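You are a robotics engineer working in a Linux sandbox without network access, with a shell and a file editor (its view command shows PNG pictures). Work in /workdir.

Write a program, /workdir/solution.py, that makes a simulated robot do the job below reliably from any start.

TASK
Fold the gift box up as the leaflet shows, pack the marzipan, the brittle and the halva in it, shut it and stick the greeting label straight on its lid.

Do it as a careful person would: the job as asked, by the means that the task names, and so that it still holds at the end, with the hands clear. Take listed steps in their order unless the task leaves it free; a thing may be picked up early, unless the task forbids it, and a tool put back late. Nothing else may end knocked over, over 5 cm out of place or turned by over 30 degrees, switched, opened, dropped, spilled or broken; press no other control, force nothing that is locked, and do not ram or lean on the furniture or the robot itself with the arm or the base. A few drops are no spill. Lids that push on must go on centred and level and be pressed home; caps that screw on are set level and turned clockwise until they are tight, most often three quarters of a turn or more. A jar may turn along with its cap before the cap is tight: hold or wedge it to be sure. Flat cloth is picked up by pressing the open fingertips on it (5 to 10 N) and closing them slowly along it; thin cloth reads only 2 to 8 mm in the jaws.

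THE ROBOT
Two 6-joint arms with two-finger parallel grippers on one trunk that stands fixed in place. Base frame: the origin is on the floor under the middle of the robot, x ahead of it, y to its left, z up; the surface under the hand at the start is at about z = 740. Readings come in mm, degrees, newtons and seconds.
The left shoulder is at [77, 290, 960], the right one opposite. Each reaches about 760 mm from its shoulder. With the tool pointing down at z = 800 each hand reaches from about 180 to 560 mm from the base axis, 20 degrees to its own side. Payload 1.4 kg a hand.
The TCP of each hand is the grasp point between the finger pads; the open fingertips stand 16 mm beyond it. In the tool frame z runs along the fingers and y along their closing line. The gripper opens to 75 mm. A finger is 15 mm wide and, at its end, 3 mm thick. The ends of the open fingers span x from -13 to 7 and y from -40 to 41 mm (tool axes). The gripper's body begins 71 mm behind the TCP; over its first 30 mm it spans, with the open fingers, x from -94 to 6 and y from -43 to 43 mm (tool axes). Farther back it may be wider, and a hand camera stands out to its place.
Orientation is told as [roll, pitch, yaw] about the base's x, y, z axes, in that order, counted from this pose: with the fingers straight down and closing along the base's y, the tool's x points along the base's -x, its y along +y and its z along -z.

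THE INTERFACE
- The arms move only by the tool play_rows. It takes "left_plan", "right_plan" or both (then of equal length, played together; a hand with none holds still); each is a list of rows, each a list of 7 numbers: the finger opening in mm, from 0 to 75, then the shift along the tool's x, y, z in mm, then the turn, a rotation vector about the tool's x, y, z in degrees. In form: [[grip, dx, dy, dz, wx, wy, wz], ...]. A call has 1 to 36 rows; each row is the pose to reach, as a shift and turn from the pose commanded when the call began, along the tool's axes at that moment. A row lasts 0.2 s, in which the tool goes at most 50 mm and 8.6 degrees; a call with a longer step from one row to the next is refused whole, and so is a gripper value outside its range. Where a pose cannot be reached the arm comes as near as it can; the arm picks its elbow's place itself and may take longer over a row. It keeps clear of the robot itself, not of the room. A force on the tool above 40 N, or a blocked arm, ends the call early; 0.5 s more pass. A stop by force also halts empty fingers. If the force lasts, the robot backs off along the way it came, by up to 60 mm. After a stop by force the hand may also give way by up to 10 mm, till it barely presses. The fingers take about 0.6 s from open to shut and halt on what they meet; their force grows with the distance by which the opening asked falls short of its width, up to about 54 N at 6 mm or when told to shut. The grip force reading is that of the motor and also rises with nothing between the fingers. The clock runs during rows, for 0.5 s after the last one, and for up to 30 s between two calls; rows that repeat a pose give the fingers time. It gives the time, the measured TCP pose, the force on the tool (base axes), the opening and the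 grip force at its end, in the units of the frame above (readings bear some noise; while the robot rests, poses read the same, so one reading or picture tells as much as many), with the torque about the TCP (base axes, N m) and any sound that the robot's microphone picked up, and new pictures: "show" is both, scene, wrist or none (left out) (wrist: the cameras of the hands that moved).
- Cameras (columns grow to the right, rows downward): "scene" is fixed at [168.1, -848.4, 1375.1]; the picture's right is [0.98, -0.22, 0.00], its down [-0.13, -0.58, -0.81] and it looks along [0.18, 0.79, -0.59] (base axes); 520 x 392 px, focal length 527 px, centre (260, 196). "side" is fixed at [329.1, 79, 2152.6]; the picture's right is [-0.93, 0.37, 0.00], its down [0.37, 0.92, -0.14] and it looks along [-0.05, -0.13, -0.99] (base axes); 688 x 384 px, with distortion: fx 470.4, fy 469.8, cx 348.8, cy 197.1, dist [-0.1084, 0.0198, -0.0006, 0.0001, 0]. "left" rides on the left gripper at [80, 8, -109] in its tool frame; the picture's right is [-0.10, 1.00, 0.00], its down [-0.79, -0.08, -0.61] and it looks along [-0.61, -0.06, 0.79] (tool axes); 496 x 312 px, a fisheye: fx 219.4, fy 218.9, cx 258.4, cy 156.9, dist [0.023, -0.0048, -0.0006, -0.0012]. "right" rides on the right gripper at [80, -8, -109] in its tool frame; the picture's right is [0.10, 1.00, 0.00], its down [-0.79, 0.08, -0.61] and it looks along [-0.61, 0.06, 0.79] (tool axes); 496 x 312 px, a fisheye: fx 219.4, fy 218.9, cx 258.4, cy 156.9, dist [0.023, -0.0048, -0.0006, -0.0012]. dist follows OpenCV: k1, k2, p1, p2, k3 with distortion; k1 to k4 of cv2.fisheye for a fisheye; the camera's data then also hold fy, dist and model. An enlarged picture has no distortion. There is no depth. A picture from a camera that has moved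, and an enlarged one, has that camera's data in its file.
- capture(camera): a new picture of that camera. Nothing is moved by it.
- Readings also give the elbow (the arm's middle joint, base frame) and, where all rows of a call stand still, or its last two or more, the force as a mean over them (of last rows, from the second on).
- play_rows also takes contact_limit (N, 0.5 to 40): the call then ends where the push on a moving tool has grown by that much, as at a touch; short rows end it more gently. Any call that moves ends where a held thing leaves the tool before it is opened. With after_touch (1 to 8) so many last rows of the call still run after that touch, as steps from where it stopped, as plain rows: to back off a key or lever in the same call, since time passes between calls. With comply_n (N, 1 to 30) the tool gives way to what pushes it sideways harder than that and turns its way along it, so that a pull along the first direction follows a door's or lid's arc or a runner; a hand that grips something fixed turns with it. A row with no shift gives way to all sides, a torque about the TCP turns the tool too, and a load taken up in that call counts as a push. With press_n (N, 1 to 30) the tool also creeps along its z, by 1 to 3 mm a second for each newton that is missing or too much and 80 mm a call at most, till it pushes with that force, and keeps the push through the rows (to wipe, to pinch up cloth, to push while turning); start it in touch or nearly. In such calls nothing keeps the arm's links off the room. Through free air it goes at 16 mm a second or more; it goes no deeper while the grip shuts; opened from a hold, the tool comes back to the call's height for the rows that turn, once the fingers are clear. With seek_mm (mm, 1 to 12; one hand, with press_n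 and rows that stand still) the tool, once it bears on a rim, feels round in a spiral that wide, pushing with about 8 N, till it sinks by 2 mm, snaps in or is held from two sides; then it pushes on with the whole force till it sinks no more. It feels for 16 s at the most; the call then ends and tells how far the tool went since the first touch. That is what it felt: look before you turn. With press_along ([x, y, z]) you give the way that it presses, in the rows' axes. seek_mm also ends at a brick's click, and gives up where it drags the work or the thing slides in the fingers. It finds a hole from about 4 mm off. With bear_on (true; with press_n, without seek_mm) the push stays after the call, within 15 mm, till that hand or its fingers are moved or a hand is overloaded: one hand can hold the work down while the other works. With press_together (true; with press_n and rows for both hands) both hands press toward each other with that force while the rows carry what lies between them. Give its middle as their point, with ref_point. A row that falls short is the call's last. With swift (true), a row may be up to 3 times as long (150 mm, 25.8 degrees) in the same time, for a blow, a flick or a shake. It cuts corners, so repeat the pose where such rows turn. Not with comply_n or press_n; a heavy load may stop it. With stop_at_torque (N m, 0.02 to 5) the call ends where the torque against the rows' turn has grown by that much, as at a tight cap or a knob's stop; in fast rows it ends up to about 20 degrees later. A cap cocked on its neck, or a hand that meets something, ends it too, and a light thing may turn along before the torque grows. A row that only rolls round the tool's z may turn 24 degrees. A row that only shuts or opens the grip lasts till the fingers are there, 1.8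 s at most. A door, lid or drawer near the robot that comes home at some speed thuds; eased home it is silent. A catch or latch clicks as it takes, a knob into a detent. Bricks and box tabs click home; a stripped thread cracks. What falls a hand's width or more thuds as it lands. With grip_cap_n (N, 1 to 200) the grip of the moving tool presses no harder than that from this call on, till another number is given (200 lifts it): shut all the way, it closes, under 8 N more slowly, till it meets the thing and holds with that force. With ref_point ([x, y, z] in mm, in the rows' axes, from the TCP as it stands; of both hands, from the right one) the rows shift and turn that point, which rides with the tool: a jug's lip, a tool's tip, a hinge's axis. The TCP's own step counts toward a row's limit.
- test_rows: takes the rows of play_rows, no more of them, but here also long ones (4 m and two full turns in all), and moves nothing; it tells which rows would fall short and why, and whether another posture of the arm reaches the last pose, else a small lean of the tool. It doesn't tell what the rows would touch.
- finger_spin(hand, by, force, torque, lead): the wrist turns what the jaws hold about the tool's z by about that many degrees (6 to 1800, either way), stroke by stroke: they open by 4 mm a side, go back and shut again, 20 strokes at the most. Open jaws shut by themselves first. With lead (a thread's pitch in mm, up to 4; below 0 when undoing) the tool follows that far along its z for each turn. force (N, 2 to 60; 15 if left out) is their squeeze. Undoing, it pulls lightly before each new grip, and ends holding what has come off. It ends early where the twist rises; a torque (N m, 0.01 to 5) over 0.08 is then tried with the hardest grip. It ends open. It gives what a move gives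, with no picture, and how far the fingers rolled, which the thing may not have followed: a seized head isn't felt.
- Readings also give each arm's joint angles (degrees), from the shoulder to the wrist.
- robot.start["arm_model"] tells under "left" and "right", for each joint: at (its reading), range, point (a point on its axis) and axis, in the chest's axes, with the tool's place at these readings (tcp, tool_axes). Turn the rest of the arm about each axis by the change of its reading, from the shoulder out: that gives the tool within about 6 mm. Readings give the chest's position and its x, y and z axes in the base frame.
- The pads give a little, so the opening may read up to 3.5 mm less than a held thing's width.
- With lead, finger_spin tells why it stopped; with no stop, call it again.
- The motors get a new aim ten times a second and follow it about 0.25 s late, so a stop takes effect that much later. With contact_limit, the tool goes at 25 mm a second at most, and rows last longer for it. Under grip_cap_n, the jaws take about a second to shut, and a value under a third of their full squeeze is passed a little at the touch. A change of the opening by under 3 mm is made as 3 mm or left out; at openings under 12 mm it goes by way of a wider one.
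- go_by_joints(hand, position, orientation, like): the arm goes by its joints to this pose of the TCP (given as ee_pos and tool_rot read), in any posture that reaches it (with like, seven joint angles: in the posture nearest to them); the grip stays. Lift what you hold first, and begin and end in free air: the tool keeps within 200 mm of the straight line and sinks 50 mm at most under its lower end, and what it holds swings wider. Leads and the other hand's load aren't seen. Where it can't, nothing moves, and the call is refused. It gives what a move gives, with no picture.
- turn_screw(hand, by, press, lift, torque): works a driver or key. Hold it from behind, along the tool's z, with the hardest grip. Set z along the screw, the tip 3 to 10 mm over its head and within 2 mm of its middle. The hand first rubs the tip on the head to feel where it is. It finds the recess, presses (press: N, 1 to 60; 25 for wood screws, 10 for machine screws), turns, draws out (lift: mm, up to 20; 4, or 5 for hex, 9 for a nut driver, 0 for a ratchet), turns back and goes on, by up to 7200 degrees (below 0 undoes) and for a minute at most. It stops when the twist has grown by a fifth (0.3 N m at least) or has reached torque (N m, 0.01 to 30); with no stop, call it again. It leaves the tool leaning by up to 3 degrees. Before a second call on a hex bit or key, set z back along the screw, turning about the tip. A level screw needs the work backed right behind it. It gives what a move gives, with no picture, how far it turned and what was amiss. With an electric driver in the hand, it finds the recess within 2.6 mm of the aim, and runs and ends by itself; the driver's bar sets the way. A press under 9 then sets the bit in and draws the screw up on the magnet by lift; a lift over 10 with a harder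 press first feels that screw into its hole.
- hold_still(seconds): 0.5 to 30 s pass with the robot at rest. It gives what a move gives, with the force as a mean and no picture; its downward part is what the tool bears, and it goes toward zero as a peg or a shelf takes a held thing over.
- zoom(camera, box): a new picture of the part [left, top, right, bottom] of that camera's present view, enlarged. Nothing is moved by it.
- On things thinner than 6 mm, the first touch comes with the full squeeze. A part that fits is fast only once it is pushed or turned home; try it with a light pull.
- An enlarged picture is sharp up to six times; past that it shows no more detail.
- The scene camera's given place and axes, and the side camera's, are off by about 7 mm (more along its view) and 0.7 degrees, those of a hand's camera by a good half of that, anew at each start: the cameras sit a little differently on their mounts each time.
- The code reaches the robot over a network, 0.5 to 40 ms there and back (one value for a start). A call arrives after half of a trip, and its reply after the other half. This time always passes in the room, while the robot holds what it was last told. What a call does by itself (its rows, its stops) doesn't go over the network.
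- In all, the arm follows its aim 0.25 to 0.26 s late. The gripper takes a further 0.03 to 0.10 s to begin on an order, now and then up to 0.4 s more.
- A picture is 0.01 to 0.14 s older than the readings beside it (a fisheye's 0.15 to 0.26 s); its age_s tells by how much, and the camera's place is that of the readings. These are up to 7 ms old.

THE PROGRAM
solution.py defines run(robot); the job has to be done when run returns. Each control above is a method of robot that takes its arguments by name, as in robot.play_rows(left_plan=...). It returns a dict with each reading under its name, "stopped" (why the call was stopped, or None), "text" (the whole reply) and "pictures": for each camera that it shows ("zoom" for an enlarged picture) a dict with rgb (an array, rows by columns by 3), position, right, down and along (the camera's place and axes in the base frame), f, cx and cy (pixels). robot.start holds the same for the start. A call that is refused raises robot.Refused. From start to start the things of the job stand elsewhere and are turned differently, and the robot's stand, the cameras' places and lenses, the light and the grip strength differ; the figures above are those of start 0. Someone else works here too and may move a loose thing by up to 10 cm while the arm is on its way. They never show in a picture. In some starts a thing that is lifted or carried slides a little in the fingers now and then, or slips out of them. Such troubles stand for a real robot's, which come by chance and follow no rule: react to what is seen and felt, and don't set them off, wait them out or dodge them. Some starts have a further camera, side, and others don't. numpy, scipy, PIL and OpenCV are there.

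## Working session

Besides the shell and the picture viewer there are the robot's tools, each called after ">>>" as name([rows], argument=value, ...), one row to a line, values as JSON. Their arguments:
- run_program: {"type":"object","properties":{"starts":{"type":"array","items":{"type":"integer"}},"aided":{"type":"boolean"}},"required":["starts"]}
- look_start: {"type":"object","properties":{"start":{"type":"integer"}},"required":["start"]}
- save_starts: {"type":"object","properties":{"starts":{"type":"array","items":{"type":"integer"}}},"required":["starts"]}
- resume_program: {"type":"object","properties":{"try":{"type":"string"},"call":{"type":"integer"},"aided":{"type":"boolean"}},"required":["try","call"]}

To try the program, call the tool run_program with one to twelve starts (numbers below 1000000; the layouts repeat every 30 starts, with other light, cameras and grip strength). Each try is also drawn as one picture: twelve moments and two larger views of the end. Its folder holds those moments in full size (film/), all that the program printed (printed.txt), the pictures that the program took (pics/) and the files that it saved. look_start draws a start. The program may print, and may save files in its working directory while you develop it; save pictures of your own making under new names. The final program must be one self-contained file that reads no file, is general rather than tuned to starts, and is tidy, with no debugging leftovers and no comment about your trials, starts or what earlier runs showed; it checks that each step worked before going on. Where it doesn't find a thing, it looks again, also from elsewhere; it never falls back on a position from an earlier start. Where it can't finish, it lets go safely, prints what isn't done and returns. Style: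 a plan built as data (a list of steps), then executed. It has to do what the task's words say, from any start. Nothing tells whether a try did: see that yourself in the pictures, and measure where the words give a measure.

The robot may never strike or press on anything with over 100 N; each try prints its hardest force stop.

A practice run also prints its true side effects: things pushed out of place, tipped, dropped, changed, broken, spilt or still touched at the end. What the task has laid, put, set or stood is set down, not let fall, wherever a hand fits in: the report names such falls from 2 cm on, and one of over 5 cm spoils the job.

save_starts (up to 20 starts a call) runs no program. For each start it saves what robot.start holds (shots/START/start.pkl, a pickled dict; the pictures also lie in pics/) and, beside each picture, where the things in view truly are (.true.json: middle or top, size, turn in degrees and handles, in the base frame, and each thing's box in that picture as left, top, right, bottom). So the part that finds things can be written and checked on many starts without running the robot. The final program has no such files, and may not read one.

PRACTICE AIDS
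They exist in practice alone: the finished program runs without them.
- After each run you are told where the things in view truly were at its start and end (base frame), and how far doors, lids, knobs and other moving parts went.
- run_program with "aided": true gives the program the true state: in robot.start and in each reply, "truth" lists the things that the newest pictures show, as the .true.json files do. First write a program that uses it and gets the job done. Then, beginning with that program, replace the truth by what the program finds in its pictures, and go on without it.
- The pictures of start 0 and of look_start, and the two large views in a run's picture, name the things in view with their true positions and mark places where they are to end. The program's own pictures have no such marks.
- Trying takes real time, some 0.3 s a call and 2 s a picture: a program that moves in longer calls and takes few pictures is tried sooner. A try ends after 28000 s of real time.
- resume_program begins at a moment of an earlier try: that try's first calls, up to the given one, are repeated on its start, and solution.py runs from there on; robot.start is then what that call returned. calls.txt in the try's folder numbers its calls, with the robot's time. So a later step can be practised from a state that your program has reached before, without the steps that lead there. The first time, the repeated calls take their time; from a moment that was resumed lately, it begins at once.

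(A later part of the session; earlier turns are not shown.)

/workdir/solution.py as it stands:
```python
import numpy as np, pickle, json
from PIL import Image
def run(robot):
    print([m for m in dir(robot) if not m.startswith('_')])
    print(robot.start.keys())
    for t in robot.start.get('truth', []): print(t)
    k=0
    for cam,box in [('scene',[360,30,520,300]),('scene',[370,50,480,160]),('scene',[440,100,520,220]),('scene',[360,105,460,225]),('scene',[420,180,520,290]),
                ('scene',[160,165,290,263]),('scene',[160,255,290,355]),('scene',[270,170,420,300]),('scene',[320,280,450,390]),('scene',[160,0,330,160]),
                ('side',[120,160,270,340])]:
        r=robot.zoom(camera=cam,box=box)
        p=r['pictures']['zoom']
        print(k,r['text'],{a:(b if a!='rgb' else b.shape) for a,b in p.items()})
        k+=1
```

View /workdir/v/a.png

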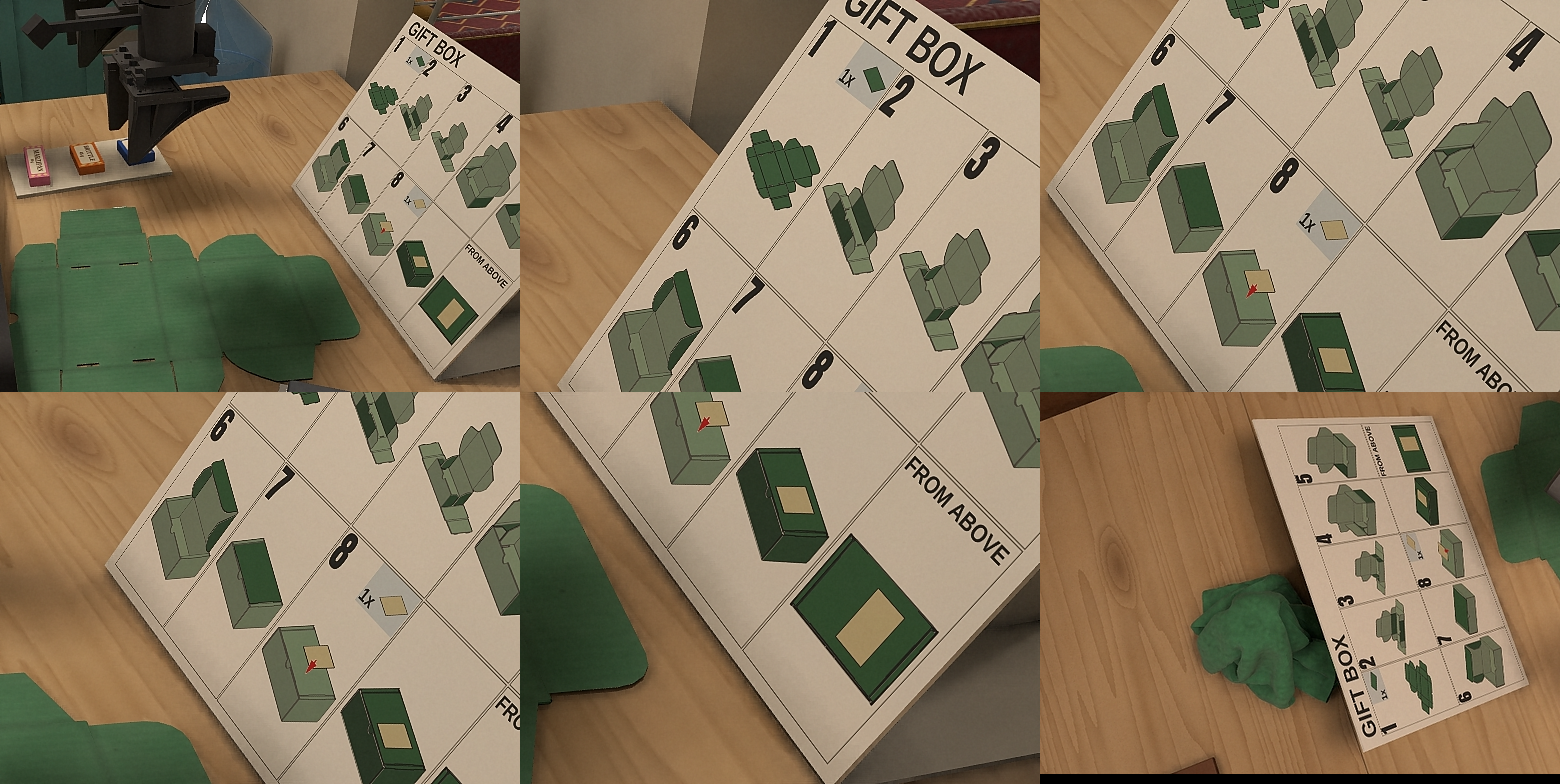

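View /workdir/v/b.png

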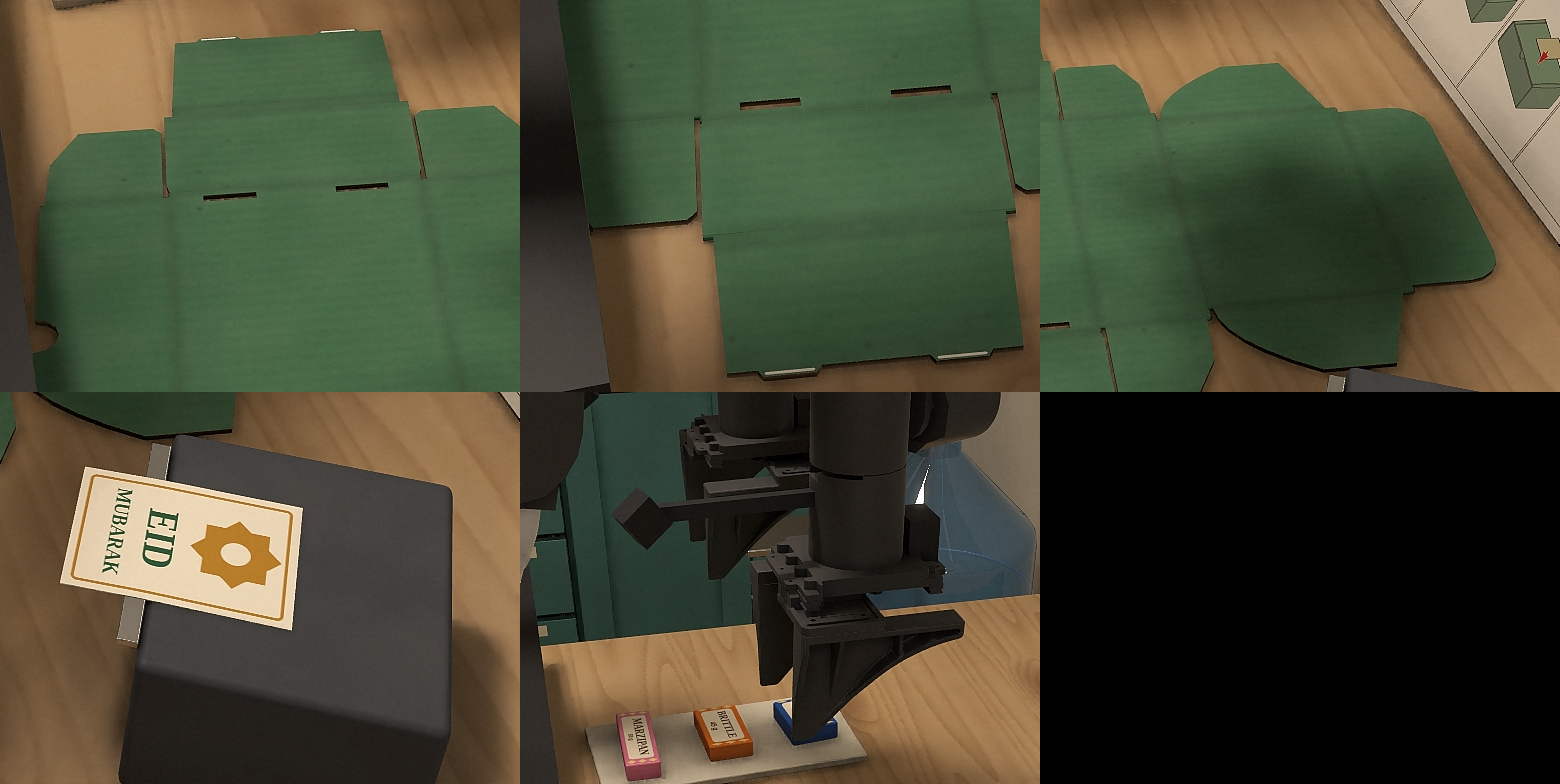

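```bash
cd /workdir; python3 -c "
import json,glob,numpy as np
from collections import defaultdict
D=defaultdict(list)
for i in range(30):
    T={}
    for f in glob.glob(f'shots/{i}/pics/*.true.json'):
        for t in json.load(open(f))['things']: T[t['name']]=t
    b=T['gift box']; a=np.radians(b['yaw']+90); c=np.array(b['centre'])
    R=np.array([[np.cos(a),-np.sin(a),0],[np.sin(a),np.cos(a),0],[0,0,1]])
    for n,t in T.items():
        if n.startswith('gift box') and 'pivot' in t:
            D[n].append(np.r_[R.T@(np.array(t['centre'])-c),R.T@(np.array(t['pivot'])-c),R.T@np.array(t['axis']),t['now'],t['shut_open'],R.T@(np.array(t.get('handles',[c])[0])-c)])
        elif n=='label feeder':
            print(i,t,T['greeting label'])
        elif n=='gift box inside':
            D[n].append(R.T@(np.array(t['top'])-c))
np.set_printoptions(precision=1,suppress=True,linewidth=200)
for n,v in D.items(): print(n,len(v),np.mean(v,0),'\n     sd',np.std(v,0))
import pickle
for i in range(30):
    d=pickle.load(open(f'shots/{i}/start.pkl','rb'))
    p=d['pictures']
    print(i,list(p),p['scene']['position'],p['scene']['along'],p['scene']['f'],p['left']['f'],p['left']['rgb'].shape,p['side']['position'] if 'side' in p else '',d['left_ee_pos'],d['right_ee_pos'],d['chest position'])
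"; python3 -c "import mujoco; print(mujoco.__version__)"; which gcc g++ cc; python3 -c "import numba" 
```

```text
4 {'name': 'label feeder', 'centre': [551.0, -392.0, 777.0], 'size': [120.0, 118.0, 75.0], 'yaw': -97.0, 'tilt': 0, 'foot_top_z': [740.0, 815.0], 'box': [30, 177, 91, 234]} {'name': 'greeting label', 'centre': [511.0, -388.0, 815.0], 'size': [60.0, 85.0, 0.0], 'yaw': -97.0, 'tilt': 0, 'foot_top_z': [814.0, 816.0], 'box': [30, 188, 60, 216]}
11 {'name': 'label feeder', 'centre': [426.0, -318.0, 777.0], 'size': [120.0, 118.0, 75.0], 'yaw': -114.0, 'tilt': 0, 'foot_top_z': [740.0, 815.0], 'box': [28, 147, 82, 206]} {'name': 'greeting label', 'centre': [389.0, -301.0, 815.0], 'size': [60.0, 85.0, 0.0], 'yaw': -114.0, 'tilt': 0, 'foot_top_z': [814.0, 816.0], 'box': [30, 157, 54, 188]}
gift box inside 30 [4.1 0.2 2. ] 
     sd [0.3 0.4 0. ]
gift box left inner wall 17 [ -0.1 199.2   0.   -0.  168.    0.    1.    0.    0.    0.   90.    0.   -0.1 222.4   0. ] 
     sd [1.  0.4 0.  0.9 0.4 0.  0.  0.  0.  0.  0.  0.  1.2 0.4 0. ]
gift box back wall 25 [93.3  0.   0.  61.7  0.   0.  -0.  -1.   0.   0.  90.   0.   0.   0.   0. ] 
     sd [0.4 0.5 0.  0.4 0.5 0.  0.  0.  0.  0.  0.  0.  0.  0.  0. ]
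gift box left wall top 23 [  0.1 164.8   0.    0.2 161.3   0.    1.   -0.    0.    0.   90.    0.    0.    0.    0. ] 
     sd [1.  0.4 0.  0.9 0.4 0.  0.  0.  0.  0.  0.  0.  0.  0.  0. ]
gift box front wall 27 [-92.6   0.    0.  -61.4   0.1   0.    0.    1.    0.    0.   90.    0.    0.    0.    0. ] 
     sd [0.5 0.7 0.  0.4 0.6 0.  0.  0.  0.  0.  0.  0.  0.  0.  0. ]
gift box left outer wall 24 [  0.2 130.    0.    0.2  98.4   0.    1.   -0.    0.    0.   90.    0.    0.    0.    0. ] 
     sd [0.6 0.4 0.  0.6 0.4 0.  0.  0.  0.  0.  0.  0.  0.  0.  0. ]
gift box left back ear 13 [ 91.9 122.4   0.   93.9  95.    0.    1.    0.    0.    0.   90.    0.   87.9 144.5   0. ] 
     sd [0.7 0.6 0.  0.6 0.4 0.  0.  0.  0.  0.  0.  0.  1.  0.4 0. ]
gift box right outer wall 27 [   0.3 -129.9    0.     0.1  -98.3    0.    -1.     0.     0.     0.    90.     0.     0.     0.     0. ] 
     sd [0.6 0.4 0.  0.6 0.4 0.  0.  0.  0.  0.  0.  0.  0.  0.  0. ]
gift box right back ear 23 [  91.8 -122.5    0.    93.8  -94.9    0.    -1.     0.     0.     0.    90.     0.    87.7 -144.4    0. ] 
     sd [0.5 0.4 0.  0.5 0.6 0.  0.  0.  0.  0.  0.  0.  0.7 0.5 0. ]
gift box left front ear 18 [-91.5 122.6   0.  -93.6  95.    0.    1.   -0.    0.    0.   90.    0.  -87.6 144.5   0. ] 
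     sd [0.7 0.6 0.  0.7 0.6 0.  0.  0.  0.  0.  0.  0.  0.9 0.6 0. ]
gift box right front ear 25 [ -91.6 -122.3    0.   -93.7  -94.8    0.    -1.     0.     0.     0.    90.     0.   -87.7 -144.4    0. ] 
     sd [0.4 0.7 0.  0.5 0.7 0.  0.  0.  0.  0.  0.  0.  0.7 0.7 0. ]
gift box right wall top 25 [  -0.1 -164.8    0.     0.1 -161.3    0.    -1.     0.     0.     0.    90.     0.     0.     0.     0. ] 
     sd [0.8 0.5 0.  0.7 0.4 0.  0.  0.  0.  0.  0.  0.  0.  0.  0. ]
gift box right inner wall 20 [  -0.1 -199.2    0.    -0.1 -168.     0.    -1.     0.     0.     0.    90.     0.     0.  -222.4    0. ] 
     sd [0.9 0.6 0.  0.8 0.5 0.  0.  0.  0.  0.  0.  0.  1.1 0.4 0. ]
gift box lid 8 [184.5   0.1   0.  124.6   0.    0.   -0.   -1.    0.    0.   90.    0.    0.    0.    0. ] 
     sd [0.4 0.6 0.  0.4 0.5 0.  0.  0.  0.  0.  0.  0.  0.  0.  0. ]
gift box right lid wing 7 [ 185.1 -110.7    0.   182.7  -87.2    0.    -1.     0.     0.     0.    90.     0.   198.  -133.3    0. ] 
     sd [0.3 0.5 0.  0.3 0.5 0.  0.  0.  0.  0.  0.  0.  0.5 0.6 0. ]
gift box left lid wing 4 [185.2 110.5   0.  182.9  87.    0.    1.    0.    0.    0.   90.    0.  198.2 133.3   0. ] 
     sd [0.6 0.9 0.  0.6 0.8 0.  0.  0.  0.  0.  0.  0.  0.7 0.9 0. ]
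0 ['scene', 'right', 'left', 'side'] [ 168.1 -848.4 1375.1] [ 0.2  0.8 -0.6] 526.6 219.4 (312, 496, 3) [ 329.1   79.  2152.6] [302.9, 137.1, 986.8] [309.6, -118.4, 987.9] [-0.1, -0.1, 960.2]
1 ['scene', 'right', 'left', 'side'] [ 246.1 -762.8 1425.2] [ 0.3  0.7 -0.6] 416.2 219.4 (312, 496, 3) [  23.6  305.6 2113.5] [246.2, 481.5, 981.2] [317.4, -94.9, 956.1] [0.2, -0.0, 959.9]
2 ['scene', 'right', 'left', 'side'] [ 995.  -222.1 1492.8] [-0.7  0.2 -0.7] 403.4 219.4 (312, 496, 3) [ -43.5  304.6 2114.4] [289.9, 270.1, 1024.0] [269.3, -47.9, 1003.4] [0.1, 0.1, 960.0]
3 ['scene', 'right', 'left', 'side'] [ 193.  -822.9 1333.8] [ 0.1  0.8 -0.5] 463.6 219.4 (312, 496, 3) [ 391.5  197.9 2106.2] [310.7, 116.2, 955.6] [302.5, -136.6, 955.4] [-0.0, 0.0, 960.0]
4 ['scene', 'right', 'left', 'side'] [ 172.  -838.1 1849.9] [ 0.2  0.6 -0.8] 538.5 219.4 (312, 496, 3) [ 301.3 -232.3 1768.6] [355.1, 172.7, 956.4] [263.4, -460.1, 996.1] [-0.0, 0.2, 959.9]
5 ['scene', 'right', 'left', 'side'] [ 990.1 -281.1 1413.7] [-0.8  0.3 -0.6] 475.1 219.4 (312, 496, 3) [ -17.8  239.1 1788.6] [308.4, 348.6, 1007.1] [269.2, -40.8, 955.6] [-0.0, -0.0, 960.1]
6 ['scene', 'right', 'left', 'side'] [1032.7  164.2 1490.8] [-0.7 -0.1 -0.7] 415.9 219.4 (312, 496, 3) [ 168.7  193.5 1803.6] [167.6, 532.7, 1010.5] [269.1, 18.7, 956.6] [0.0, -0.2, 959.9]
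7 ['scene', 'right', 'left', 'side'] [ 141.3 -695.6 1450.9] [ 0.3  0.7 -0.6] 423.9 219.4 (312, 496, 3) [  46.4  137.6 1805.6] [229.5, 501.6, 993.3] [263.0, -65.3, 986.9] [-0.1, 0.0, 959.9]
8 ['scene', 'right', 'left', 'side'] [ 936.3  255.1 1587.8] [-0.6 -0.3 -0.8] 376.8 219.4 (312, 496, 3) [  66.9 -213.2 1812.9] [252.7, 479.5, 951.8] [307.7, -126.6, 955.9] [-0.0, 0.1, 960.0]
9 ['scene', 'right', 'left', 'side'] [ 202.7 -748.6 1467.8] [ 0.2  0.7 -0.7] 474.6 219.4 (312, 496, 3) [ 602.4  104.1 1776. ] [306.1, 131.8, 982.6] [356.6, -165.7, 955.9] [-0.1, 0.2, 960.1]
10 ['scene', 'right', 'left', 'side'] [ 962.4 -417.7 1504.7] [-0.7  0.3 -0.7] 438.8 219.4 (312, 496, 3) [ 122.9   29.6 1841.3] [349.8, 183.1, 956.1] [317.0, -96.5, 956.6] [-0.1, -0.0, 960.1]
11 ['scene', 'right', 'left', 'side'] [1037.1  264.  1427.6] [-0.8 -0.2 -0.6] 475.6 219.4 (312, 496, 3) [ 161.8  214.8 1795.9] [298.8, 256.9, 955.0] [301.9, -388.4, 953.1] [-0.2, 0.1, 959.9]
12 ['scene', 'right', 'left', 'side'] [ 118.9  439.  1714.6] [ 0.4 -0.5 -0.8] 417.2 219.4 (312, 496, 3) [ 622.8  101.5 1889.5] [261.1, 463.8, 1009.9] [309.6, -120.1, 999.5] [-0.0, -0.0, 960.1]
13 ['scene', 'right', 'left', 'side'] [ 140.4 -833.6 1399.4] [ 0.2  0.8 -0.6] 447.9 219.4 (312, 496, 3) [  -9.  -156.2 1746.7] [309.5, 119.8, 956.0] [325.3, -223.4, 976.6] [-0.0, 0.1, 960.0]
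14 ['scene', 'right', 'left', 'side'] [ 391.2 -870.3 1419.5] [-0.1  0.8 -0.6] 434.5 219.4 (312, 496, 3) [  25.5 -231.  1832.7] [318.8, 234.3, 996.0] [317.7, -94.8, 956.2] [-0.0, -0.2, 960.0]
15 ['scene', 'right', 'left', 'side'] [  75.8 -766.1 1434.2] [ 0.3  0.7 -0.6] 496.9 219.4 (312, 496, 3) [ -28.9  273.  2102. ] [311.3, 114.2, 956.3] [300.6, -141.0, 1012.3] [0.1, 0.1, 960.1]
16 ['scene', 'right', 'left', 'side'] [ 849.4  409.  1615.4] [-0.5 -0.4 -0.8] 444.6 219.4 (312, 496, 3) [ 216.4  -54.  1829. ] [254.9, 475.7, 991.0] [356.4, -168.8, 956.3] [-0.1, 0.0, 960.0]
17 ['scene', 'right', 'left', 'side'] [-306.  1515.5 2320.5] [ 0.3 -0.7 -0.7] 538.5 219.4 (312, 496, 3) [ 238.8   -0.1 1788.5] [284.7, 275.5, 954.1] [269.8, -23.7, 956.4] [0.0, 0.1, 960.0]
18 ['scene', 'right', 'left', 'side'] [  61.7  952.4 1644.9] [ 0.2 -0.7 -0.6] 538.5 219.4 (312, 496, 3) [  48.   -28.1 1765.5] [356.3, 170.5, 955.7] [266.5, -72.0, 993.6] [-0.0, -0.1, 960.1]
19 ['scene', 'right', 'left', 'side'] [ 829.6  426.6 1650.9] [-0.5 -0.3 -0.8] 446.7 219.4 (312, 496, 3) [  82.9  136.6 1842.7] [236.2, 599.4, 953.6] [269.1, -40.0, 955.7] [-0.1, -0.1, 960.1]
20 ['scene', 'right', 'left', 'side'] [ 878.6 -335.3 1619.3] [-0.6  0.2 -0.8] 437.3 219.4 (312, 496, 3) [  78.8   23.9 1828.7] [277.9, 440.4, 951.2] [285.9, -171.1, 988.7] [0.0, -0.1, 960.1]
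21 ['scene', 'right', 'left', 'side'] [1102.9  261.5 1524.1] [-0.7 -0.2 -0.7] 432.3 219.4 (312, 496, 3) [  31.7  199.2 2091.6] [334.9, 253.2, 1016.3] [270.6, -33.3, 956.1] [0.0, -0.0, 960.0]
22 ['scene', 'right', 'left', 'side'] [1271.1 -406.  1777.4] [-0.7  0.3 -0.7] 538.5 219.4 (312, 496, 3) [  54.2   -3.5 1805.5] [270.3, 448.7, 999.1] [296.5, -151.4, 1000.9] [0.1, -0.1, 960.0]
23 ['scene', 'right', 'left', 'side'] [ 270.8  647.6 1563.4] [ 0.2 -0.7 -0.7] 439.4 219.4 (312, 496, 3) [   5.    32.  2140.3] [272.3, 447.1, 953.0] [336.4, -204.9, 955.7] [0.1, 0.1, 960.0]
24 ['scene', 'right', 'left', 'side'] [-150.5 1359.3 1816.6] [ 0.3 -0.8 -0.6] 538.5 219.4 (312, 496, 3) [ 210.   257.  1831.2] [326.6, 223.4, 976.0] [322.0, -80.5, 956.1] [0.0, -0.1, 960.1]
25 ['scene', 'right', 'left', 'side'] [1061.6  277.8 1543. ] [-0.7 -0.2 -0.7] 418.0 219.4 (312, 496, 3) [  33.2  325.2 2137.3] [272.5, 576.9, 955.4] [269.0, -43.9, 978.8] [0.1, -0.0, 960.1]
26 ['scene', 'right', 'left', 'side'] [ 199.5 -724.6 1458. ] [ 0.1  0.7 -0.7] 481.0 219.4 (312, 496, 3) [ 156.4  109.2 1817.1] [295.0, 264.5, 955.3] [269.9, 3.3, 956.6] [-0.0, -0.1, 960.1]
27 ['scene', 'right', 'left', 'side'] [1080.3  271.6 1356.1] [-0.8 -0.3 -0.6] 429.2 219.4 (312, 496, 3) [ 206.6  139.7 1779.8] [378.0, 191.2, 956.5] [267.5, -58.6, 955.4] [-0.0, -0.1, 960.0]
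28 ['scene', 'right', 'left', 'side'] [ 199.7 -703.  1396.7] [ 0.3  0.8 -0.6] 436.4 219.4 (312, 496, 3) [ 112.6   82.1 1820.6] [201.2, 512.8, 976.8] [269.6, -40.7, 956.0] [-0.1, -0.1, 960.2]
29 ['scene', 'right', 'left', 'side'] [ 452.6  803.4 1525.3] [ 0.  -0.8 -0.6] 420.0 219.4 (312, 496, 3) [ 272.9    6.6 1873.8] [301.8, 552.6, 957.2] [308.1, -123.3, 956.1] [-0.1, -0.1, 960.0]
3.10.0which: no gcc in (/usr/local/sbin:/usr/local/bin:/usr/sbin:/usr/bin:/sbin:/bin)
which: no g++ in (/usr/local/sbin:/usr/local/bin:/usr/sbin:/usr/bin:/sbin:/bin)
which: no cc in (/usr/local/sbin:/usr/local/bin:/usr/sbin:/usr/bin:/sbin:/bin)
Traceback (most recent call last):
  File "<string>", line 1, in <module>
    import numba
ModuleNotFoundError: No module named 'numba'
```

```bash
cd /workdir; mkdir -p dev; cat > dev/base.py <<'EOF'
import numpy as np, cv2, time, pickle, json
from scipy.spatial.transform import Rotation as Rot
R0=np.diag([-1.,1.,-1.])
def rpy2R(r): return Rot.from_euler('xyz',r,degrees=True).as_matrix()@R0
def R2rpy(R): return Rot.from_matrix(R@R0.T).as_euler('xyz',degrees=True)
def rv(v): return Rot.from_rotvec(np.asarray(v,float),degrees=True).as_matrix()
def logR(R): return Rot.from_matrix(R).as_rotvec(degrees=True)
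def T_(R,p):
    T=np.eye(4); T[:3,:3]=R; T[:3,3]=p; return T
def inv(T): return T_(T[:3,:3].T,-T[:3,:3].T@T[:3,3])
def Rx(a): return rv([a,0,0])
def Ry(a): return rv([0,a,0])
def Rz(a): return rv([0,0,a])
def interp(A,B,s):
    return T_(A[:3,:3]@rv(s*logR(A[:3,:3].T@B[:3,:3])),A[:3,3]*(1-s)+B[:3,3]*s)
def pose(r,h): return T_(rpy2R(r[h+'_tool_rot']),r[h+'_ee_pos'])
def camT(p): return T_(np.stack([p['right'],p['down'],p['along']],1),p['position'])
def project(p,P,T=None):
    if T is None: T=camT(p)
    Q=(np.asarray(P,float)-T[:3,3])@T[:3,:3]
    f=p['f']; fy=p.get('fy',f)
    if p.get('model')=='fisheye':
        r=np.hypot(Q[...,0],Q[...,1])+1e-9; th=np.arctan2(r,Q[...,2]); k=p['dist']
        d=th*(1+k[0]*th**2+k[1]*th**4+k[2]*th**6+k[3]*th**8)/r
        x,y=Q[...,0]*d,Q[...,1]*d
    else:
        x,y=Q[...,0]/Q[...,2],Q[...,1]/Q[...,2]
        if 'dist' in p:
            k=p['dist']; r2=x*x+y*y; d=1+k[0]*r2+k[1]*r2**2+k[4]*r2**3
            x,y=x*d+2*k[2]*x*y+k[3]*(r2+2*x*x),y*d+k[2]*(r2+2*y*y)+2*k[3]*x*y
    return np.stack([f*x+p['cx'],fy*y+p['cy']],-1)
def loadpic(fn):
    p=json.load(open(fn.replace('.png','.json')))
    p={k:(np.array(v) if isinstance(v,list) else v) for k,v in p.items()}
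    p['rgb']=cv2.imread(fn)[:,:,::-1].copy(); return p
np.set_printoptions(precision=1,suppress=True,linewidth=200)
EOF
cat > dev/e1.py <<'EOF'
def run(robot):
    t0=time.time()
    r=robot.start
    def go(h,p,o):
        t=time.time()
        try:
            r=robot.go_by_joints(hand=h,position=p,orientation=o)
            print(time.time()-t,r['text'])
        except robot.Refused as e: print('refused',e)
    go('left',[200,480,1000],[0,0,0])
    go('right',[200,-520,1000],[0,0,0])
    t=time.time()
    r=robot.play_rows(left_plan=[[0,0,0,0,0,0,0]]*10,right_plan=[[0,0,0,0,0,0,0]]*10)
    print(time.time()-t,r['text'], r.keys())
    r=robot.capture(camera='side'); ps=r['pictures']['side']
    r=robot.capture(camera='scene'); pc=r['pictures']['scene']
    b=[t for t in robot.start['truth'] if t['name']=='gift box'][0]
    B=T_(Rz(b['yaw']+90),b['centre'])
    for cam,p in (('side',ps),('scene',pc)):
        for x0,x1,y0,y1 in [(-130,310,-240,240),(-130,130,0,240),(-130,130,-240,0),(110,310,-150,150)]:
            P=np.array([[x,y,0] for x in (x0,x1) for y in (y0,y1)])@B[:3,:3].T+B[:3,3]
            u=project(p,P); box=[int(v) for v in np.r_[u.min(0),u.max(0)]]
            t=time.time(); r=robot.zoom(camera=cam,box=box); print(time.time()-t,r['text'])
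    print(robot.test_rows(left_plan=[[0,0,0,100,0,0,0],[0,-500,0,100,0,0,0]]))
EOF
cat dev/base.py dev/e1.py > solution.py
```

```text
(no output)
```

>>> run_program(starts=[11], aided=true)

```text
start 11: the program ran to its end; ended at 6 s after 14 calls; force stops 0; side effects: none; picture: runs/004_start11/film.png
truly, at the start (base frame, mm): gift box middle [276.0, -7.0, 741.0], turned -69.0 degrees; marzipan middle [462.0, 385.0, 757.0], turned 94.0 degrees; gift box inside top [279.0, -6.0, 743.0], turned -69.0 degrees; brittle middle [381.0, 374.0, 756.0], turned 98.0 degrees; halva middle [300.0, 362.0, 757.0], turned 102.0 degrees; greeting label middle [389.0, -301.0, 815.0], turned -114.0 degrees; label feeder middle [426.0, -318.0, 777.0], turned -114.0 degrees; gift box left back ear middle [318.0, 140.0, 741.0], turned to 0.0 degrees (shut 90.0, open 0.0); gift box left inner wall middle [205.0, 179.0, 741.0], turned to 0.0 degrees (shut 90.0, open 0.0); gift box left wall top middle [217.0, 147.0, 741.0], turned to 0.0 degrees (shut 90.0, open 0.0); sweets board middle [381.0, 374.0, 744.0], turned 98.0 degrees; gift box left lid wing middle [410.0, 162.0, 741.0], turned to 0.0 degrees (shut 90.0, open 0.0); gift box left outer wall middle [229.0, 114.0, 741.0], turned to 0.0 degrees (shut 90.0, open 0.0); gift box right inner wall middle [346.0, -193.0, 741.0], turned to 0.0 degrees (shut 90.0, open 0.0); gift box right wall top middle [334.0, -161.0, 741.0], turned to 0.0 degrees (shut 90.0, open 0.0); gift box left front ear middle [146.0, 75.0, 741.0], turned to -0.0 degrees (shut 90.0, open 0.0)
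truly, at the end (base frame, mm): gift box middle [276.0, -7.0, 741.0], turned -69.0 degrees; marzipan middle [462.0, 385.0, 757.0], turned 94.0 degrees; gift box inside top [279.0, -6.0, 743.0], turned -69.0 degrees; brittle middle [381.0, 374.0, 756.0], turned 98.0 degrees; halva middle [300.0, 362.0, 757.0], turned 102.0 degrees; greeting label middle [389.0, -301.0, 815.0], turned -114.0 degrees; sweets board middle [381.0, 374.0, 744.0], turned 98.0 degrees; label feeder middle [426.0, -318.0, 777.0], turned -114.0 degrees; gift box left inner wall middle [205.0, 179.0, 741.0], turned to 0.0 degrees (shut 90.0, open 0.0); gift box left wall top middle [217.0, 147.0, 741.0], turned to 0.0 degrees (shut 90.0, open 0.0); gift box left back ear middle [318.0, 140.0, 741.0], turned to 0.0 degrees (shut 90.0, open 0.0); gift box left outer wall middle [229.0, 114.0, 741.0], turned to 0.0 degrees (shut 90.0, open 0.0); gift box right inner wall middle [346.0, -193.0, 741.0], turned to 0.0 degrees (shut 90.0, open 0.0); gift box right front ear middle [233.0, -154.0, 741.0], turned to -0.0 degrees (shut 90.0, open 0.0)
truly, parts that move: gift box left back ear turns from 90 (shut) to 0 (open) degrees: 0 at the start, 0 to 0 on the way, 0 at the end; gift box left inner wall turns from 90 (shut) to 0 (open) degrees: 0 at the start, 0 to 0 on the way, 0 at the end; gift box left wall top turns from 90 (shut) to 0 (open) degrees: 0 at the start, 0 to 0 on the way, 0 at the end; gift box left lid wing turns from 90 (shut) to 0 (open) degrees: 0 at the start, 0 to 0 on the way, 0 at the end; gift box left outer wall turns from 90 (shut) to 0 (open) degrees: 0 at the start, 0 to 0 on the way, 0 at the end; gift box right inner wall turns from 90 (shut) to 0 (open) degrees: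 0 at the start, 0 to 0 on the way, 0 at the end; gift box right wall top turns from 90 (shut) to 0 (open) degrees: 0 at the start, 0 to 0 on the way, 0 at the end; gift box left front ear turns from 90 (shut) to 0 (open) degrees: -0 at the start, -0 to -0 on the way, -0 at the end
 joint 4 at its end (1 is at the shoulder); short by 218.0 mm and 0.0 degrees; no clear posture reaches the last pose from here)', 'truth': [{'name': 'gift box', 'centre': [276.0, -7.0, 741.0], 'size': [196.0, 123.0, 3.0], 'yaw': -69.0, 'tilt': 0, 'foot_top_z': [740.0, 743.0]}, {'name': 'marzipan', 'centre': [462.0, 385.0, 757.0], 'size': [100.0, 32.0, 18.0], 'yaw': 94.0, 'tilt': 0, 'foot_top_z': [748.0, 766.0]}, {'name': 'gift box inside', 'top': [279.0, -6.0, 743.0], 'size': [152.0, 96.0], 'yaw': -69.0}, {'name': 'brittle', 'centre': [381.0, 374.0, 756.0], 'size': [75.0, 42.0, 17.0], 'yaw': 98.0, 'tilt': 0, 'foot_top_z': [748.0, 765.0]}, {'name': 'halva', 'centre': [300.0, 362.0, 757.0], 'size': [60.0, 46.0, 18.0], 'yaw': 102.0, 'tilt': 0, 'foot_top_z': [748.0, 766.0]}, {'name': 'greeting label', 'centre': [389.0, -301.0, 815.0], 'size': [60.0, 85.0, 0.0], 'yaw': -114.0, 'tilt': 0, 'foot_top_z': [814.0, 816.0]}, {'name': 'sweets board', 'centre': [381.0, 374.0, 744.0], 'size': [130.0, 250.0, 8.0], 'yaw': 98.0, 'tilt': 0, 'foot_top_z': [740.0, 748.0]}, {'name': 'label feeder', 'centre': [426.0, -318.0, 777.0], 'size': [120.0, 118.0, 75.0], 'yaw': -114.0, 'tilt': 0, 'foot_top_z': [740.0, 815.0]}, {'name': 'gift box left inner wall', 'centre': [205.0, 179.0, 741.0], 'handles': [[197.0, 201.0, 741.0]], 'moves': 'turns', 'axis': [0.93, 0.36, 0.0], 'pivot': [216.0, 150.0, 741.0], 'now': 0.0, 'shut_open': [90.0, 0.0]}, {'name': 'gift box left wall top', 'centre': [217.0, 147.0, 741.0], 'moves': 'turns',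 'axis': [0.93, 0.36, 0.0], 'pivot': [218.0, 144.0, 741.0], 'now': 0.0, 'shut_open': [90.0, 0.0]}, {'name': 'gift box left back ear', 'centre': [318.0, 140.0, 741.0], 'handles': [[306.0, 159.0, 741.0]], 'moves': 'turns', 'axis': [0.93, 0.36, 0.0], 'pivot': [330.0, 115.0, 741.0], 'now': 0.0, 'shut_open': [90.0, 0.0]}, {'name': 'gift box left outer wall', 'centre': [229.0, 114.0, 741.0], 'moves': 'turns', 'axis': [0.93, 0.36, 0.0], 'pivot': [241.0, 85.0, 741.0], 'now': 0.0, 'shut_open': [90.0, 0.0]}, {'name': 'gift box right inner wall', 'centre': [346.0, -193.0, 741.0], 'handles': [[355.0, -215.0, 741.0]], 'moves': 'turns', 'axis': [-0.93, -0.36, 0.0], 'pivot': [335.0, -164.0, 741.0], 'now': 0.0, 'shut_open': [90.0, 0.0]}, {'name': 'gift box right front ear', 'centre': [233.0, -154.0, 741.0], 'handles': [[245.0, -173.0, 741.0]], 'moves': 'turns', 'axis': [-0.93, -0.36, 0.0], 'pivot': [222.0, -129.0, 741.0], 'now': -0.0, 'shut_open': [90.0, 0.0]}], 'pictures': {}}
```

```bash
cd /workdir; ls runs; cat runs/*start11/printed.txt | tail -n 40
```

```text
003_start0
004_start11
right_wrist_force: [-1.7, 1.0, -3.0]
right_wrist_torque: [-0.03, -0.06, -0.06]
right_finger_gap: 75.0
right_grip_force: 0.0
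right_joint angles: [-49.6, 4.2, 0.0, 97.6, 78.4, 90.6, -46.7]
right_elbow: [85.1, -330.0, 1222.9]
chest position: [-0.3, 0.1, 959.9]
chest axes: [[1.0, -0.0001, 0.0], [0.0001, 1.0, 0.0], [0.0, 0.0, 1.0]]
1.1141419410705566 t: 5.4
left_ee_pos: [199.4, 478.5, 993.1]
left_tool_rot: [-0.9, 1.0, 0.6]
left_wrist_force: [0.0, 0.1, -4.0]
left_mean force: [0.04, -0.55, -3.3]
left_wrist_torque: [0.05, -0.06, 0.09]
left_finger_gap: 0.0
left_grip_force: 39.8
left_joint angles: [-44.3, -2.2, 0.0, 103.9, 79.6, 90.0, -43.7]
left_elbow: [67.0, 306.8, 1224.1]
right_ee_pos: [199.2, -519.9, 992.9]
right_tool_rot: [0.6, 1.1, -0.4]
right_wrist_force: [1.5, -0.7, -1.7]
right_mean force: [0.74, 0.18, -2.77]
right_wrist_torque: [-0.06, 0.01, -0.03]
right_finger_gap: 0.0
right_grip_force: 39.2
right_joint angles: [-50.0, 4.2, 0.0, 97.5, 79.5, 90.5, -49.6]
right_elbow: [85.1, -330.0, 1222.9]
left joints allow a turn about the tool's z of: [70.0, -180.0]
right joints allow a turn about the tool's z of: [180.0, -60.0]
chest position: [-0.2, 0.1, 959.9]
chest axes: [[1.0, 0.0, 0.0], [0.0, 1.0, 0.0], [0.0, 0.0, 1.0]] dict_keys(['stopped', 'text', 't', 'left_ee_pos', 'left_tool_rot', 'left_wrist_force', 'left_mean force', 'left_wrist_torque', 'left_finger_gap', 'left_grip_force', 'left_joint angles', 'left_elbow', 'right_ee_pos', 'right_tool_rot', 'right_wrist_force', 'right_mean force', 'right_wrist_torque', 'right_finger_gap', 'right_grip_force', 'right_joint angles', 'right_elbow', "left joints allow a turn about the tool's z of", "right joints allow a turn about the tool's z of", 'chest position', 'chest axes', 'truth', 'pictures'])
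0.5610206127166748 1.61 times; it has an f, cx and cy of its own
0.5600185394287109 2.83 times; it has an f, cx and cy of its own
0.5278091430664062 3.21 times; it has an f, cx and cy of its own
0.594740629196167 2.88 times; it has an f, cx and cy of its own
0.3731873035430908 1.86 times; it has an f, cx and cy of its own
0.39986538887023926 4.23 times; it has an f, cx and cy of its own
0.3129391670227051 4.30 times; it has an f, cx and cy of its own
0.41027379035949707 2.99 times; it has an f, cx and cy of its own
{'stopped': None, 'text': 'left hand would fall short: row 2 (row 2: joint 4 at its end (1 is at the shoulder); short by 218.0 mm and 0.0 degrees; no clear posture reaches the last pose from here)', 'left hand would fall short': 'row 2 (row 2: joint 4 at its end (1 is at the shoulder); short by 218.0 mm and 0.0 degrees; no clear posture reaches the last pose from here)', 'truth': [{'name': 'gift box', 'centre': [276.0, -7.0, 741.0], 'size': [196.0, 123.0, 3.0], 'yaw': -69.0, 'tilt': 0, 'foot_top_z': [740.0, 743.0]}, {'name': 'marzipan', 'centre': [462.0, 385.0, 757.0], 'size': [100.0, 32.0, 18.0], 'yaw': 94.0, 'tilt': 0, 'foot_top_z': [748.0, 766.0]}, {'name': 'gift box inside', 'top': [279.0, -6.0, 743.0], 'size': [152.0, 96.0], 'yaw': -69.0}, {'name': 'brittle', 'centre': [381.0, 374.0, 756.0], 'size': [75.0, 42.0, 17.0], 'yaw': 98.0, 'tilt': 0, 'foot_top_z': [748.0, 765.0]}, {'name': 'halva', 'centre': [300.0, 362.0, 757.0], 'size': [60.0, 46.0, 18.0], 'yaw': 102.0, 'tilt': 0, 'foot_top_z': [748.0, 766.0]}, {'name': 'greeting label', 'centre': [389.0, -301.0, 815.0], 'size': [60.0, 85.0, 0.0], 'yaw': -114.0, 'tilt': 0, 'foot_top_z': [814.0, 816.0]}, {'name': 'sweets board', 'centre': [381.0, 374.0, 744.0], 'size': [130.0, 250.0, 8.0], 'yaw': 98.0, 'tilt': 0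, 'foot_top_z': [740.0, 748.0]}, {'name': 'label feeder', 'centre': [426.0, -318.0, 777.0], 'size': [120.0, 118.0, 75.0], 'yaw': -114.0, 'tilt': 0, 'foot_top_z': [740.0, 815.0]}, {'name': 'gift box left inner wall', 'centre': [205.0, 179.0, 741.0], 'handles': [[197.0, 201.0, 741.0]], 'moves': 'turns', 'axis': [0.93, 0.36, 0.0], 'pivot': [216.0, 150.0, 741.0], 'now': 0.0, 'shut_open': [90.0, 0.0]}, {'name': 'gift box left wall top', 'centre': [217.0, 147.0, 741.0], 'moves': 'turns', 'axis': [0.93, 0.36, 0.0], 'pivot': [218.0, 144.0, 741.0], 'now': 0.0, 'shut_open': [90.0, 0.0]}, {'name': 'gift box left back ear', 'centre': [318.0, 140.0, 741.0], 'handles': [[306.0, 159.0, 741.0]], 'moves': 'turns', 'axis': [0.93, 0.36, 0.0], 'pivot': [330.0, 115.0, 741.0], 'now': 0.0, 'shut_open': [90.0, 0.0]}, {'name': 'gift box left outer wall', 'centre': [229.0, 114.0, 741.0], 'moves': 'turns', 'axis': [0.93, 0.36, 0.0], 'pivot': [241.0, 85.0, 741.0], 'now': 0.0, 'shut_open': [90.0, 0.0]}, {'name': 'gift box right inner wall', 'centre': [346.0, -193.0, 741.0], 'handles': [[355.0, -215.0, 741.0]], 'moves': 'turns', 'axis': [-0.93, -0.36, 0.0], 'pivot': [335.0, -164.0, 741.0], 'now': 0.0, 'shut_open': [90.0, 0.0]}, {'name': 'gift box right front ear', 'centre': [233.0, -154.0, 741.0], 'handles': [[245.0, -173.0, 741.0]], 'moves': 'turns', 'axis': [-0.93, -0.36, 0.0], 'pivot': [222.0, -129.0, 741.0], 'now': -0.0, 'shut_open': [90.0, 0.0]}], 'pictures': {}}
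```

```bash
cd /workdir; head -n 8 runs/004_start11/printed.txt; ls runs/004_start11/pics; cat > dev/ortho.py <<'EOF'
import sys; sys.path.insert(0,'/workdir/dev')
from base import *
def ortho(p,B,x0,x1,y0,y1,s,z=0,T=None):
    # picture: x up, y left
    xs=np.arange(x1,x0,-1/s); ys=np.arange(y1,y0,-1/s)
    X,Y=np.meshgrid(xs,ys,indexing='ij')
    P=np.stack([X,Y,0*X+z],-1)@B[:3,:3].T+B[:3,3]
    u=project(p,P,T).astype(np.float32)
    return cv2.remap(p['rgb'],u[...,0]-.5,u[...,1]-.5,cv2.INTER_CUBIC)
EOF
python3 -c "
import sys; sys.path.insert(0,'dev')
from ortho import *
import glob
fs=sorted(glob.glob('runs/004_start11/pics/*zoom.png'))
B=T_(Rz(21),[276,-7,743])
a=[ortho(loadpic(fs[i]),B,-150,330,-250,250,2) for i in (0,4)]
cv2.imwrite('v/a.png',np.hstack(a)[:,:,::-1])
"
```

```text
0.7239735126495361 t: 1.4
left_ee_pos: [202.1, 477.9, 992.3]
left_tool_rot: [-0.5, 0.5, 2.9]
left_wrist_force: [0.4, -0.2, -3.0]
left_wrist_torque: [0.03, -0.07, 0.07]
left_finger_gap: 75.0
left_grip_force: 0.2
left_joint angles: [-44.1, -2.2, 0.0, 104.0, 78.9, 90.0, -41.1]
000_left.json
000_left.png
000_right.json
000_right.png
000_scene.json
000_scene.png
000_side.json
000_side.png
005_side.json
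005_side.png
006_scene.json
006_scene.png
007_zoom.json
007_zoom.png
008_zoom.json
008_zoom.png
009_zoom.json
009_zoom.png
010_zoom.json
010_zoom.png
011_zoom.json
011_zoom.png
012_zoom.json
012_zoom.png
013_zoom.json
013_zoom.png
014_zoom.json
014_zoom.png
```

View /workdir/v/a.png

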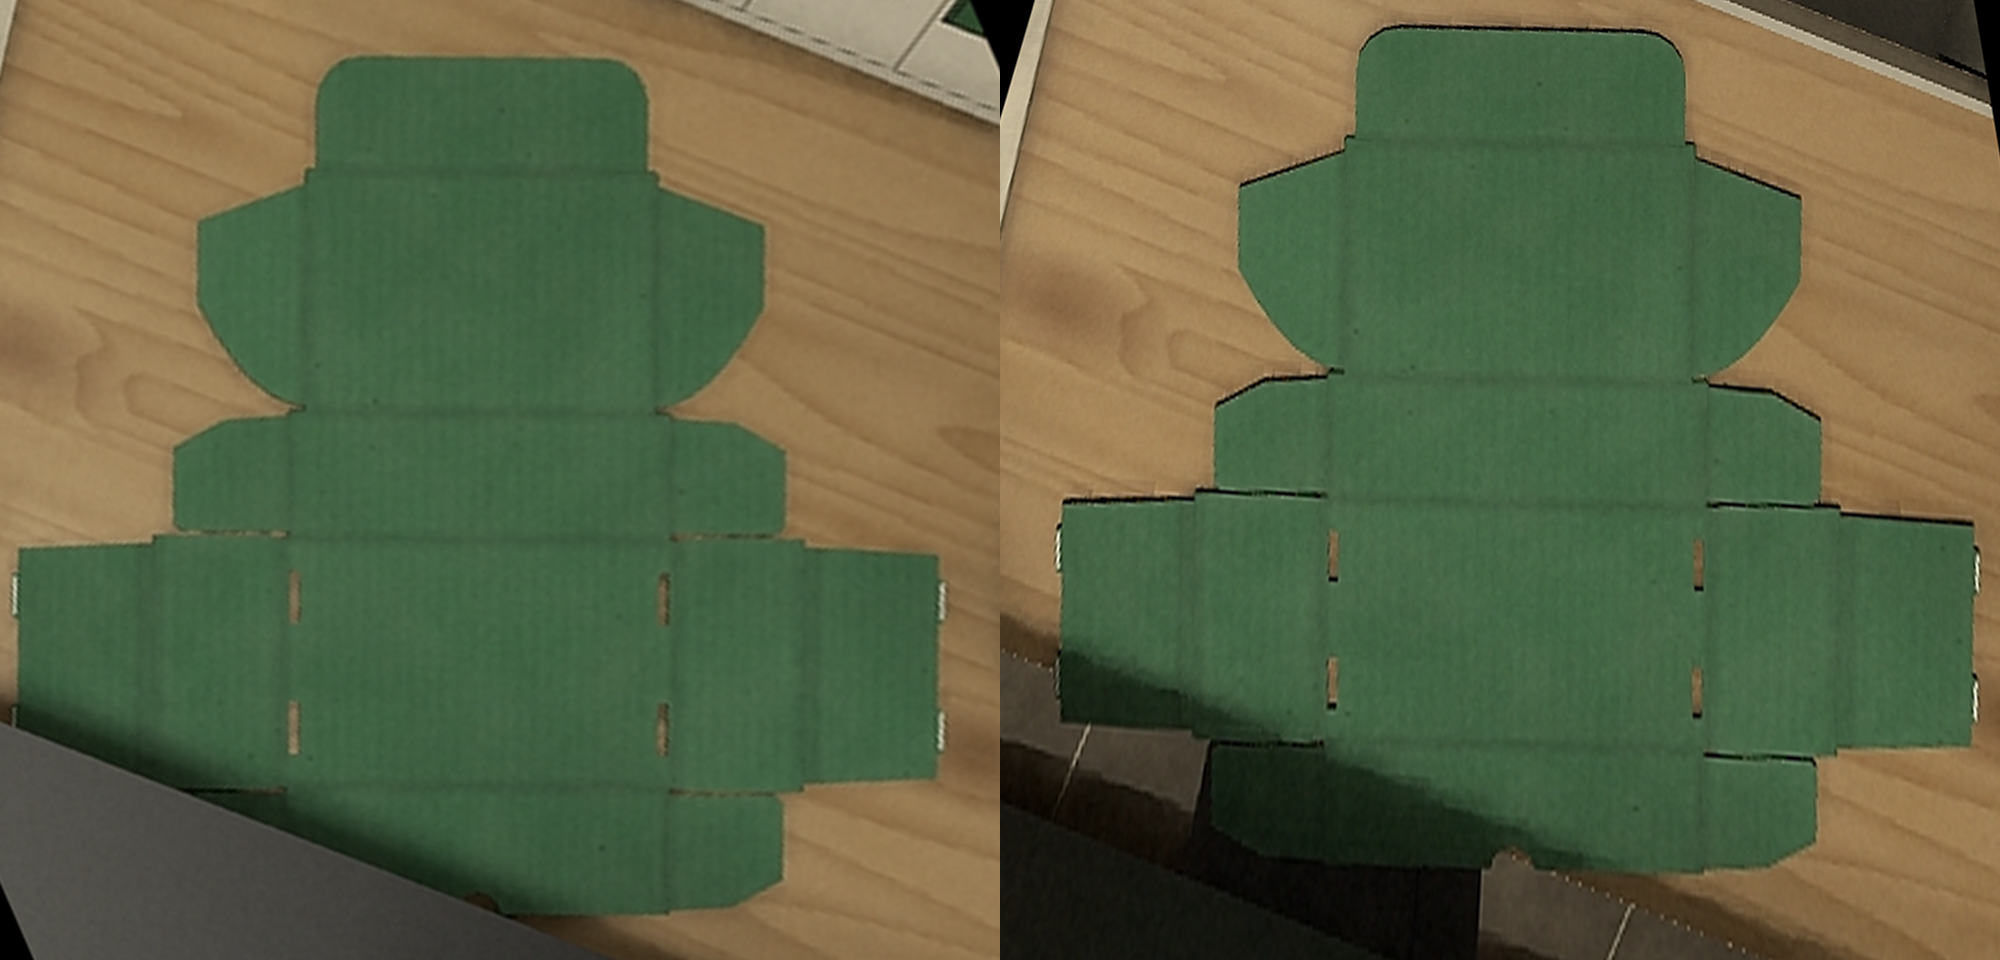

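```bash
cd /workdir; cat > dev/e2.py <<'EOF'
def run(robot):
    pc=robot.start['pictures']['scene']; C=camT(pc)
    def go(h,T):
        try:
            r=robot.go_by_joints(hand=h,position=list(T[:3,3]),orientation=list(R2rpy(T[:3,:3])))
            return r
        except robot.Refused as e: print('refused',e)
    go('left',T_(R0,[200,480,1000]))
    p=C[:3,3]+C[:3,2]*560+C[:3,0]*110
    print(p)
    out=[]
    c,d,a=C[:3,0],C[:3,1],C[:3,2]
    views=[(np.stack([-c,-np.cross(d,c)*1,d],1),75),(np.stack([-c,-np.cross(d,c)*1,d],1),0),(np.stack([-a,np.cross(d,-a),d],1),75),(np.stack([-a,np.cross(d,-a),d],1),0),(np.stack([a,np.cross(d,a),d],1),75),
           (np.stack([d,np.cross(c,d),c],1),75),(np.stack([-a,np.cross(c,-a),c],1),75),(np.stack([a,np.cross(c,a),c],1),75),(np.stack([a,np.cross(c,a),c],1),0)]
    for R,g in views:
        if np.linalg.det(R)<0: R[:,1]*=-1
        r=go('right',T_(R,p+(c*60 if abs(R[:,2]@c)>.9 else 0)))
        if r is None: continue
        r=robot.play_rows(right_plan=[[g,0,0,0,0,0,0]]*5)
        T=pose(r,'right')
        m=T[:3,3]+T[:3,:3]@[-10,0,-50]
        u=project(pc,m)
        z=robot.zoom(camera='scene',box=[int(v) for v in (u[0]-120,u[1]-90,u[0]+120,u[1]+90)])['pictures']['zoom']
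        u=project(pc,T[:3,3]+T[:3,:3]@[-10,0,-15])
        z2=robot.zoom(camera='scene',box=[int(v) for v in (u[0]-56,u[1]-42,u[0]+56,u[1]+42)])['pictures']['zoom']
        out.append((T,g,z,z2))
    pickle.dump(out,open('grip.pkl','wb'))
    for g in (75,30,0):
        r=robot.play_rows(right_plan=[[g,0,0,0,0,0,0]]*5,show='wrist')
EOF
cat dev/base.py dev/e2.py > solution.py
```

```text
(no output)
```

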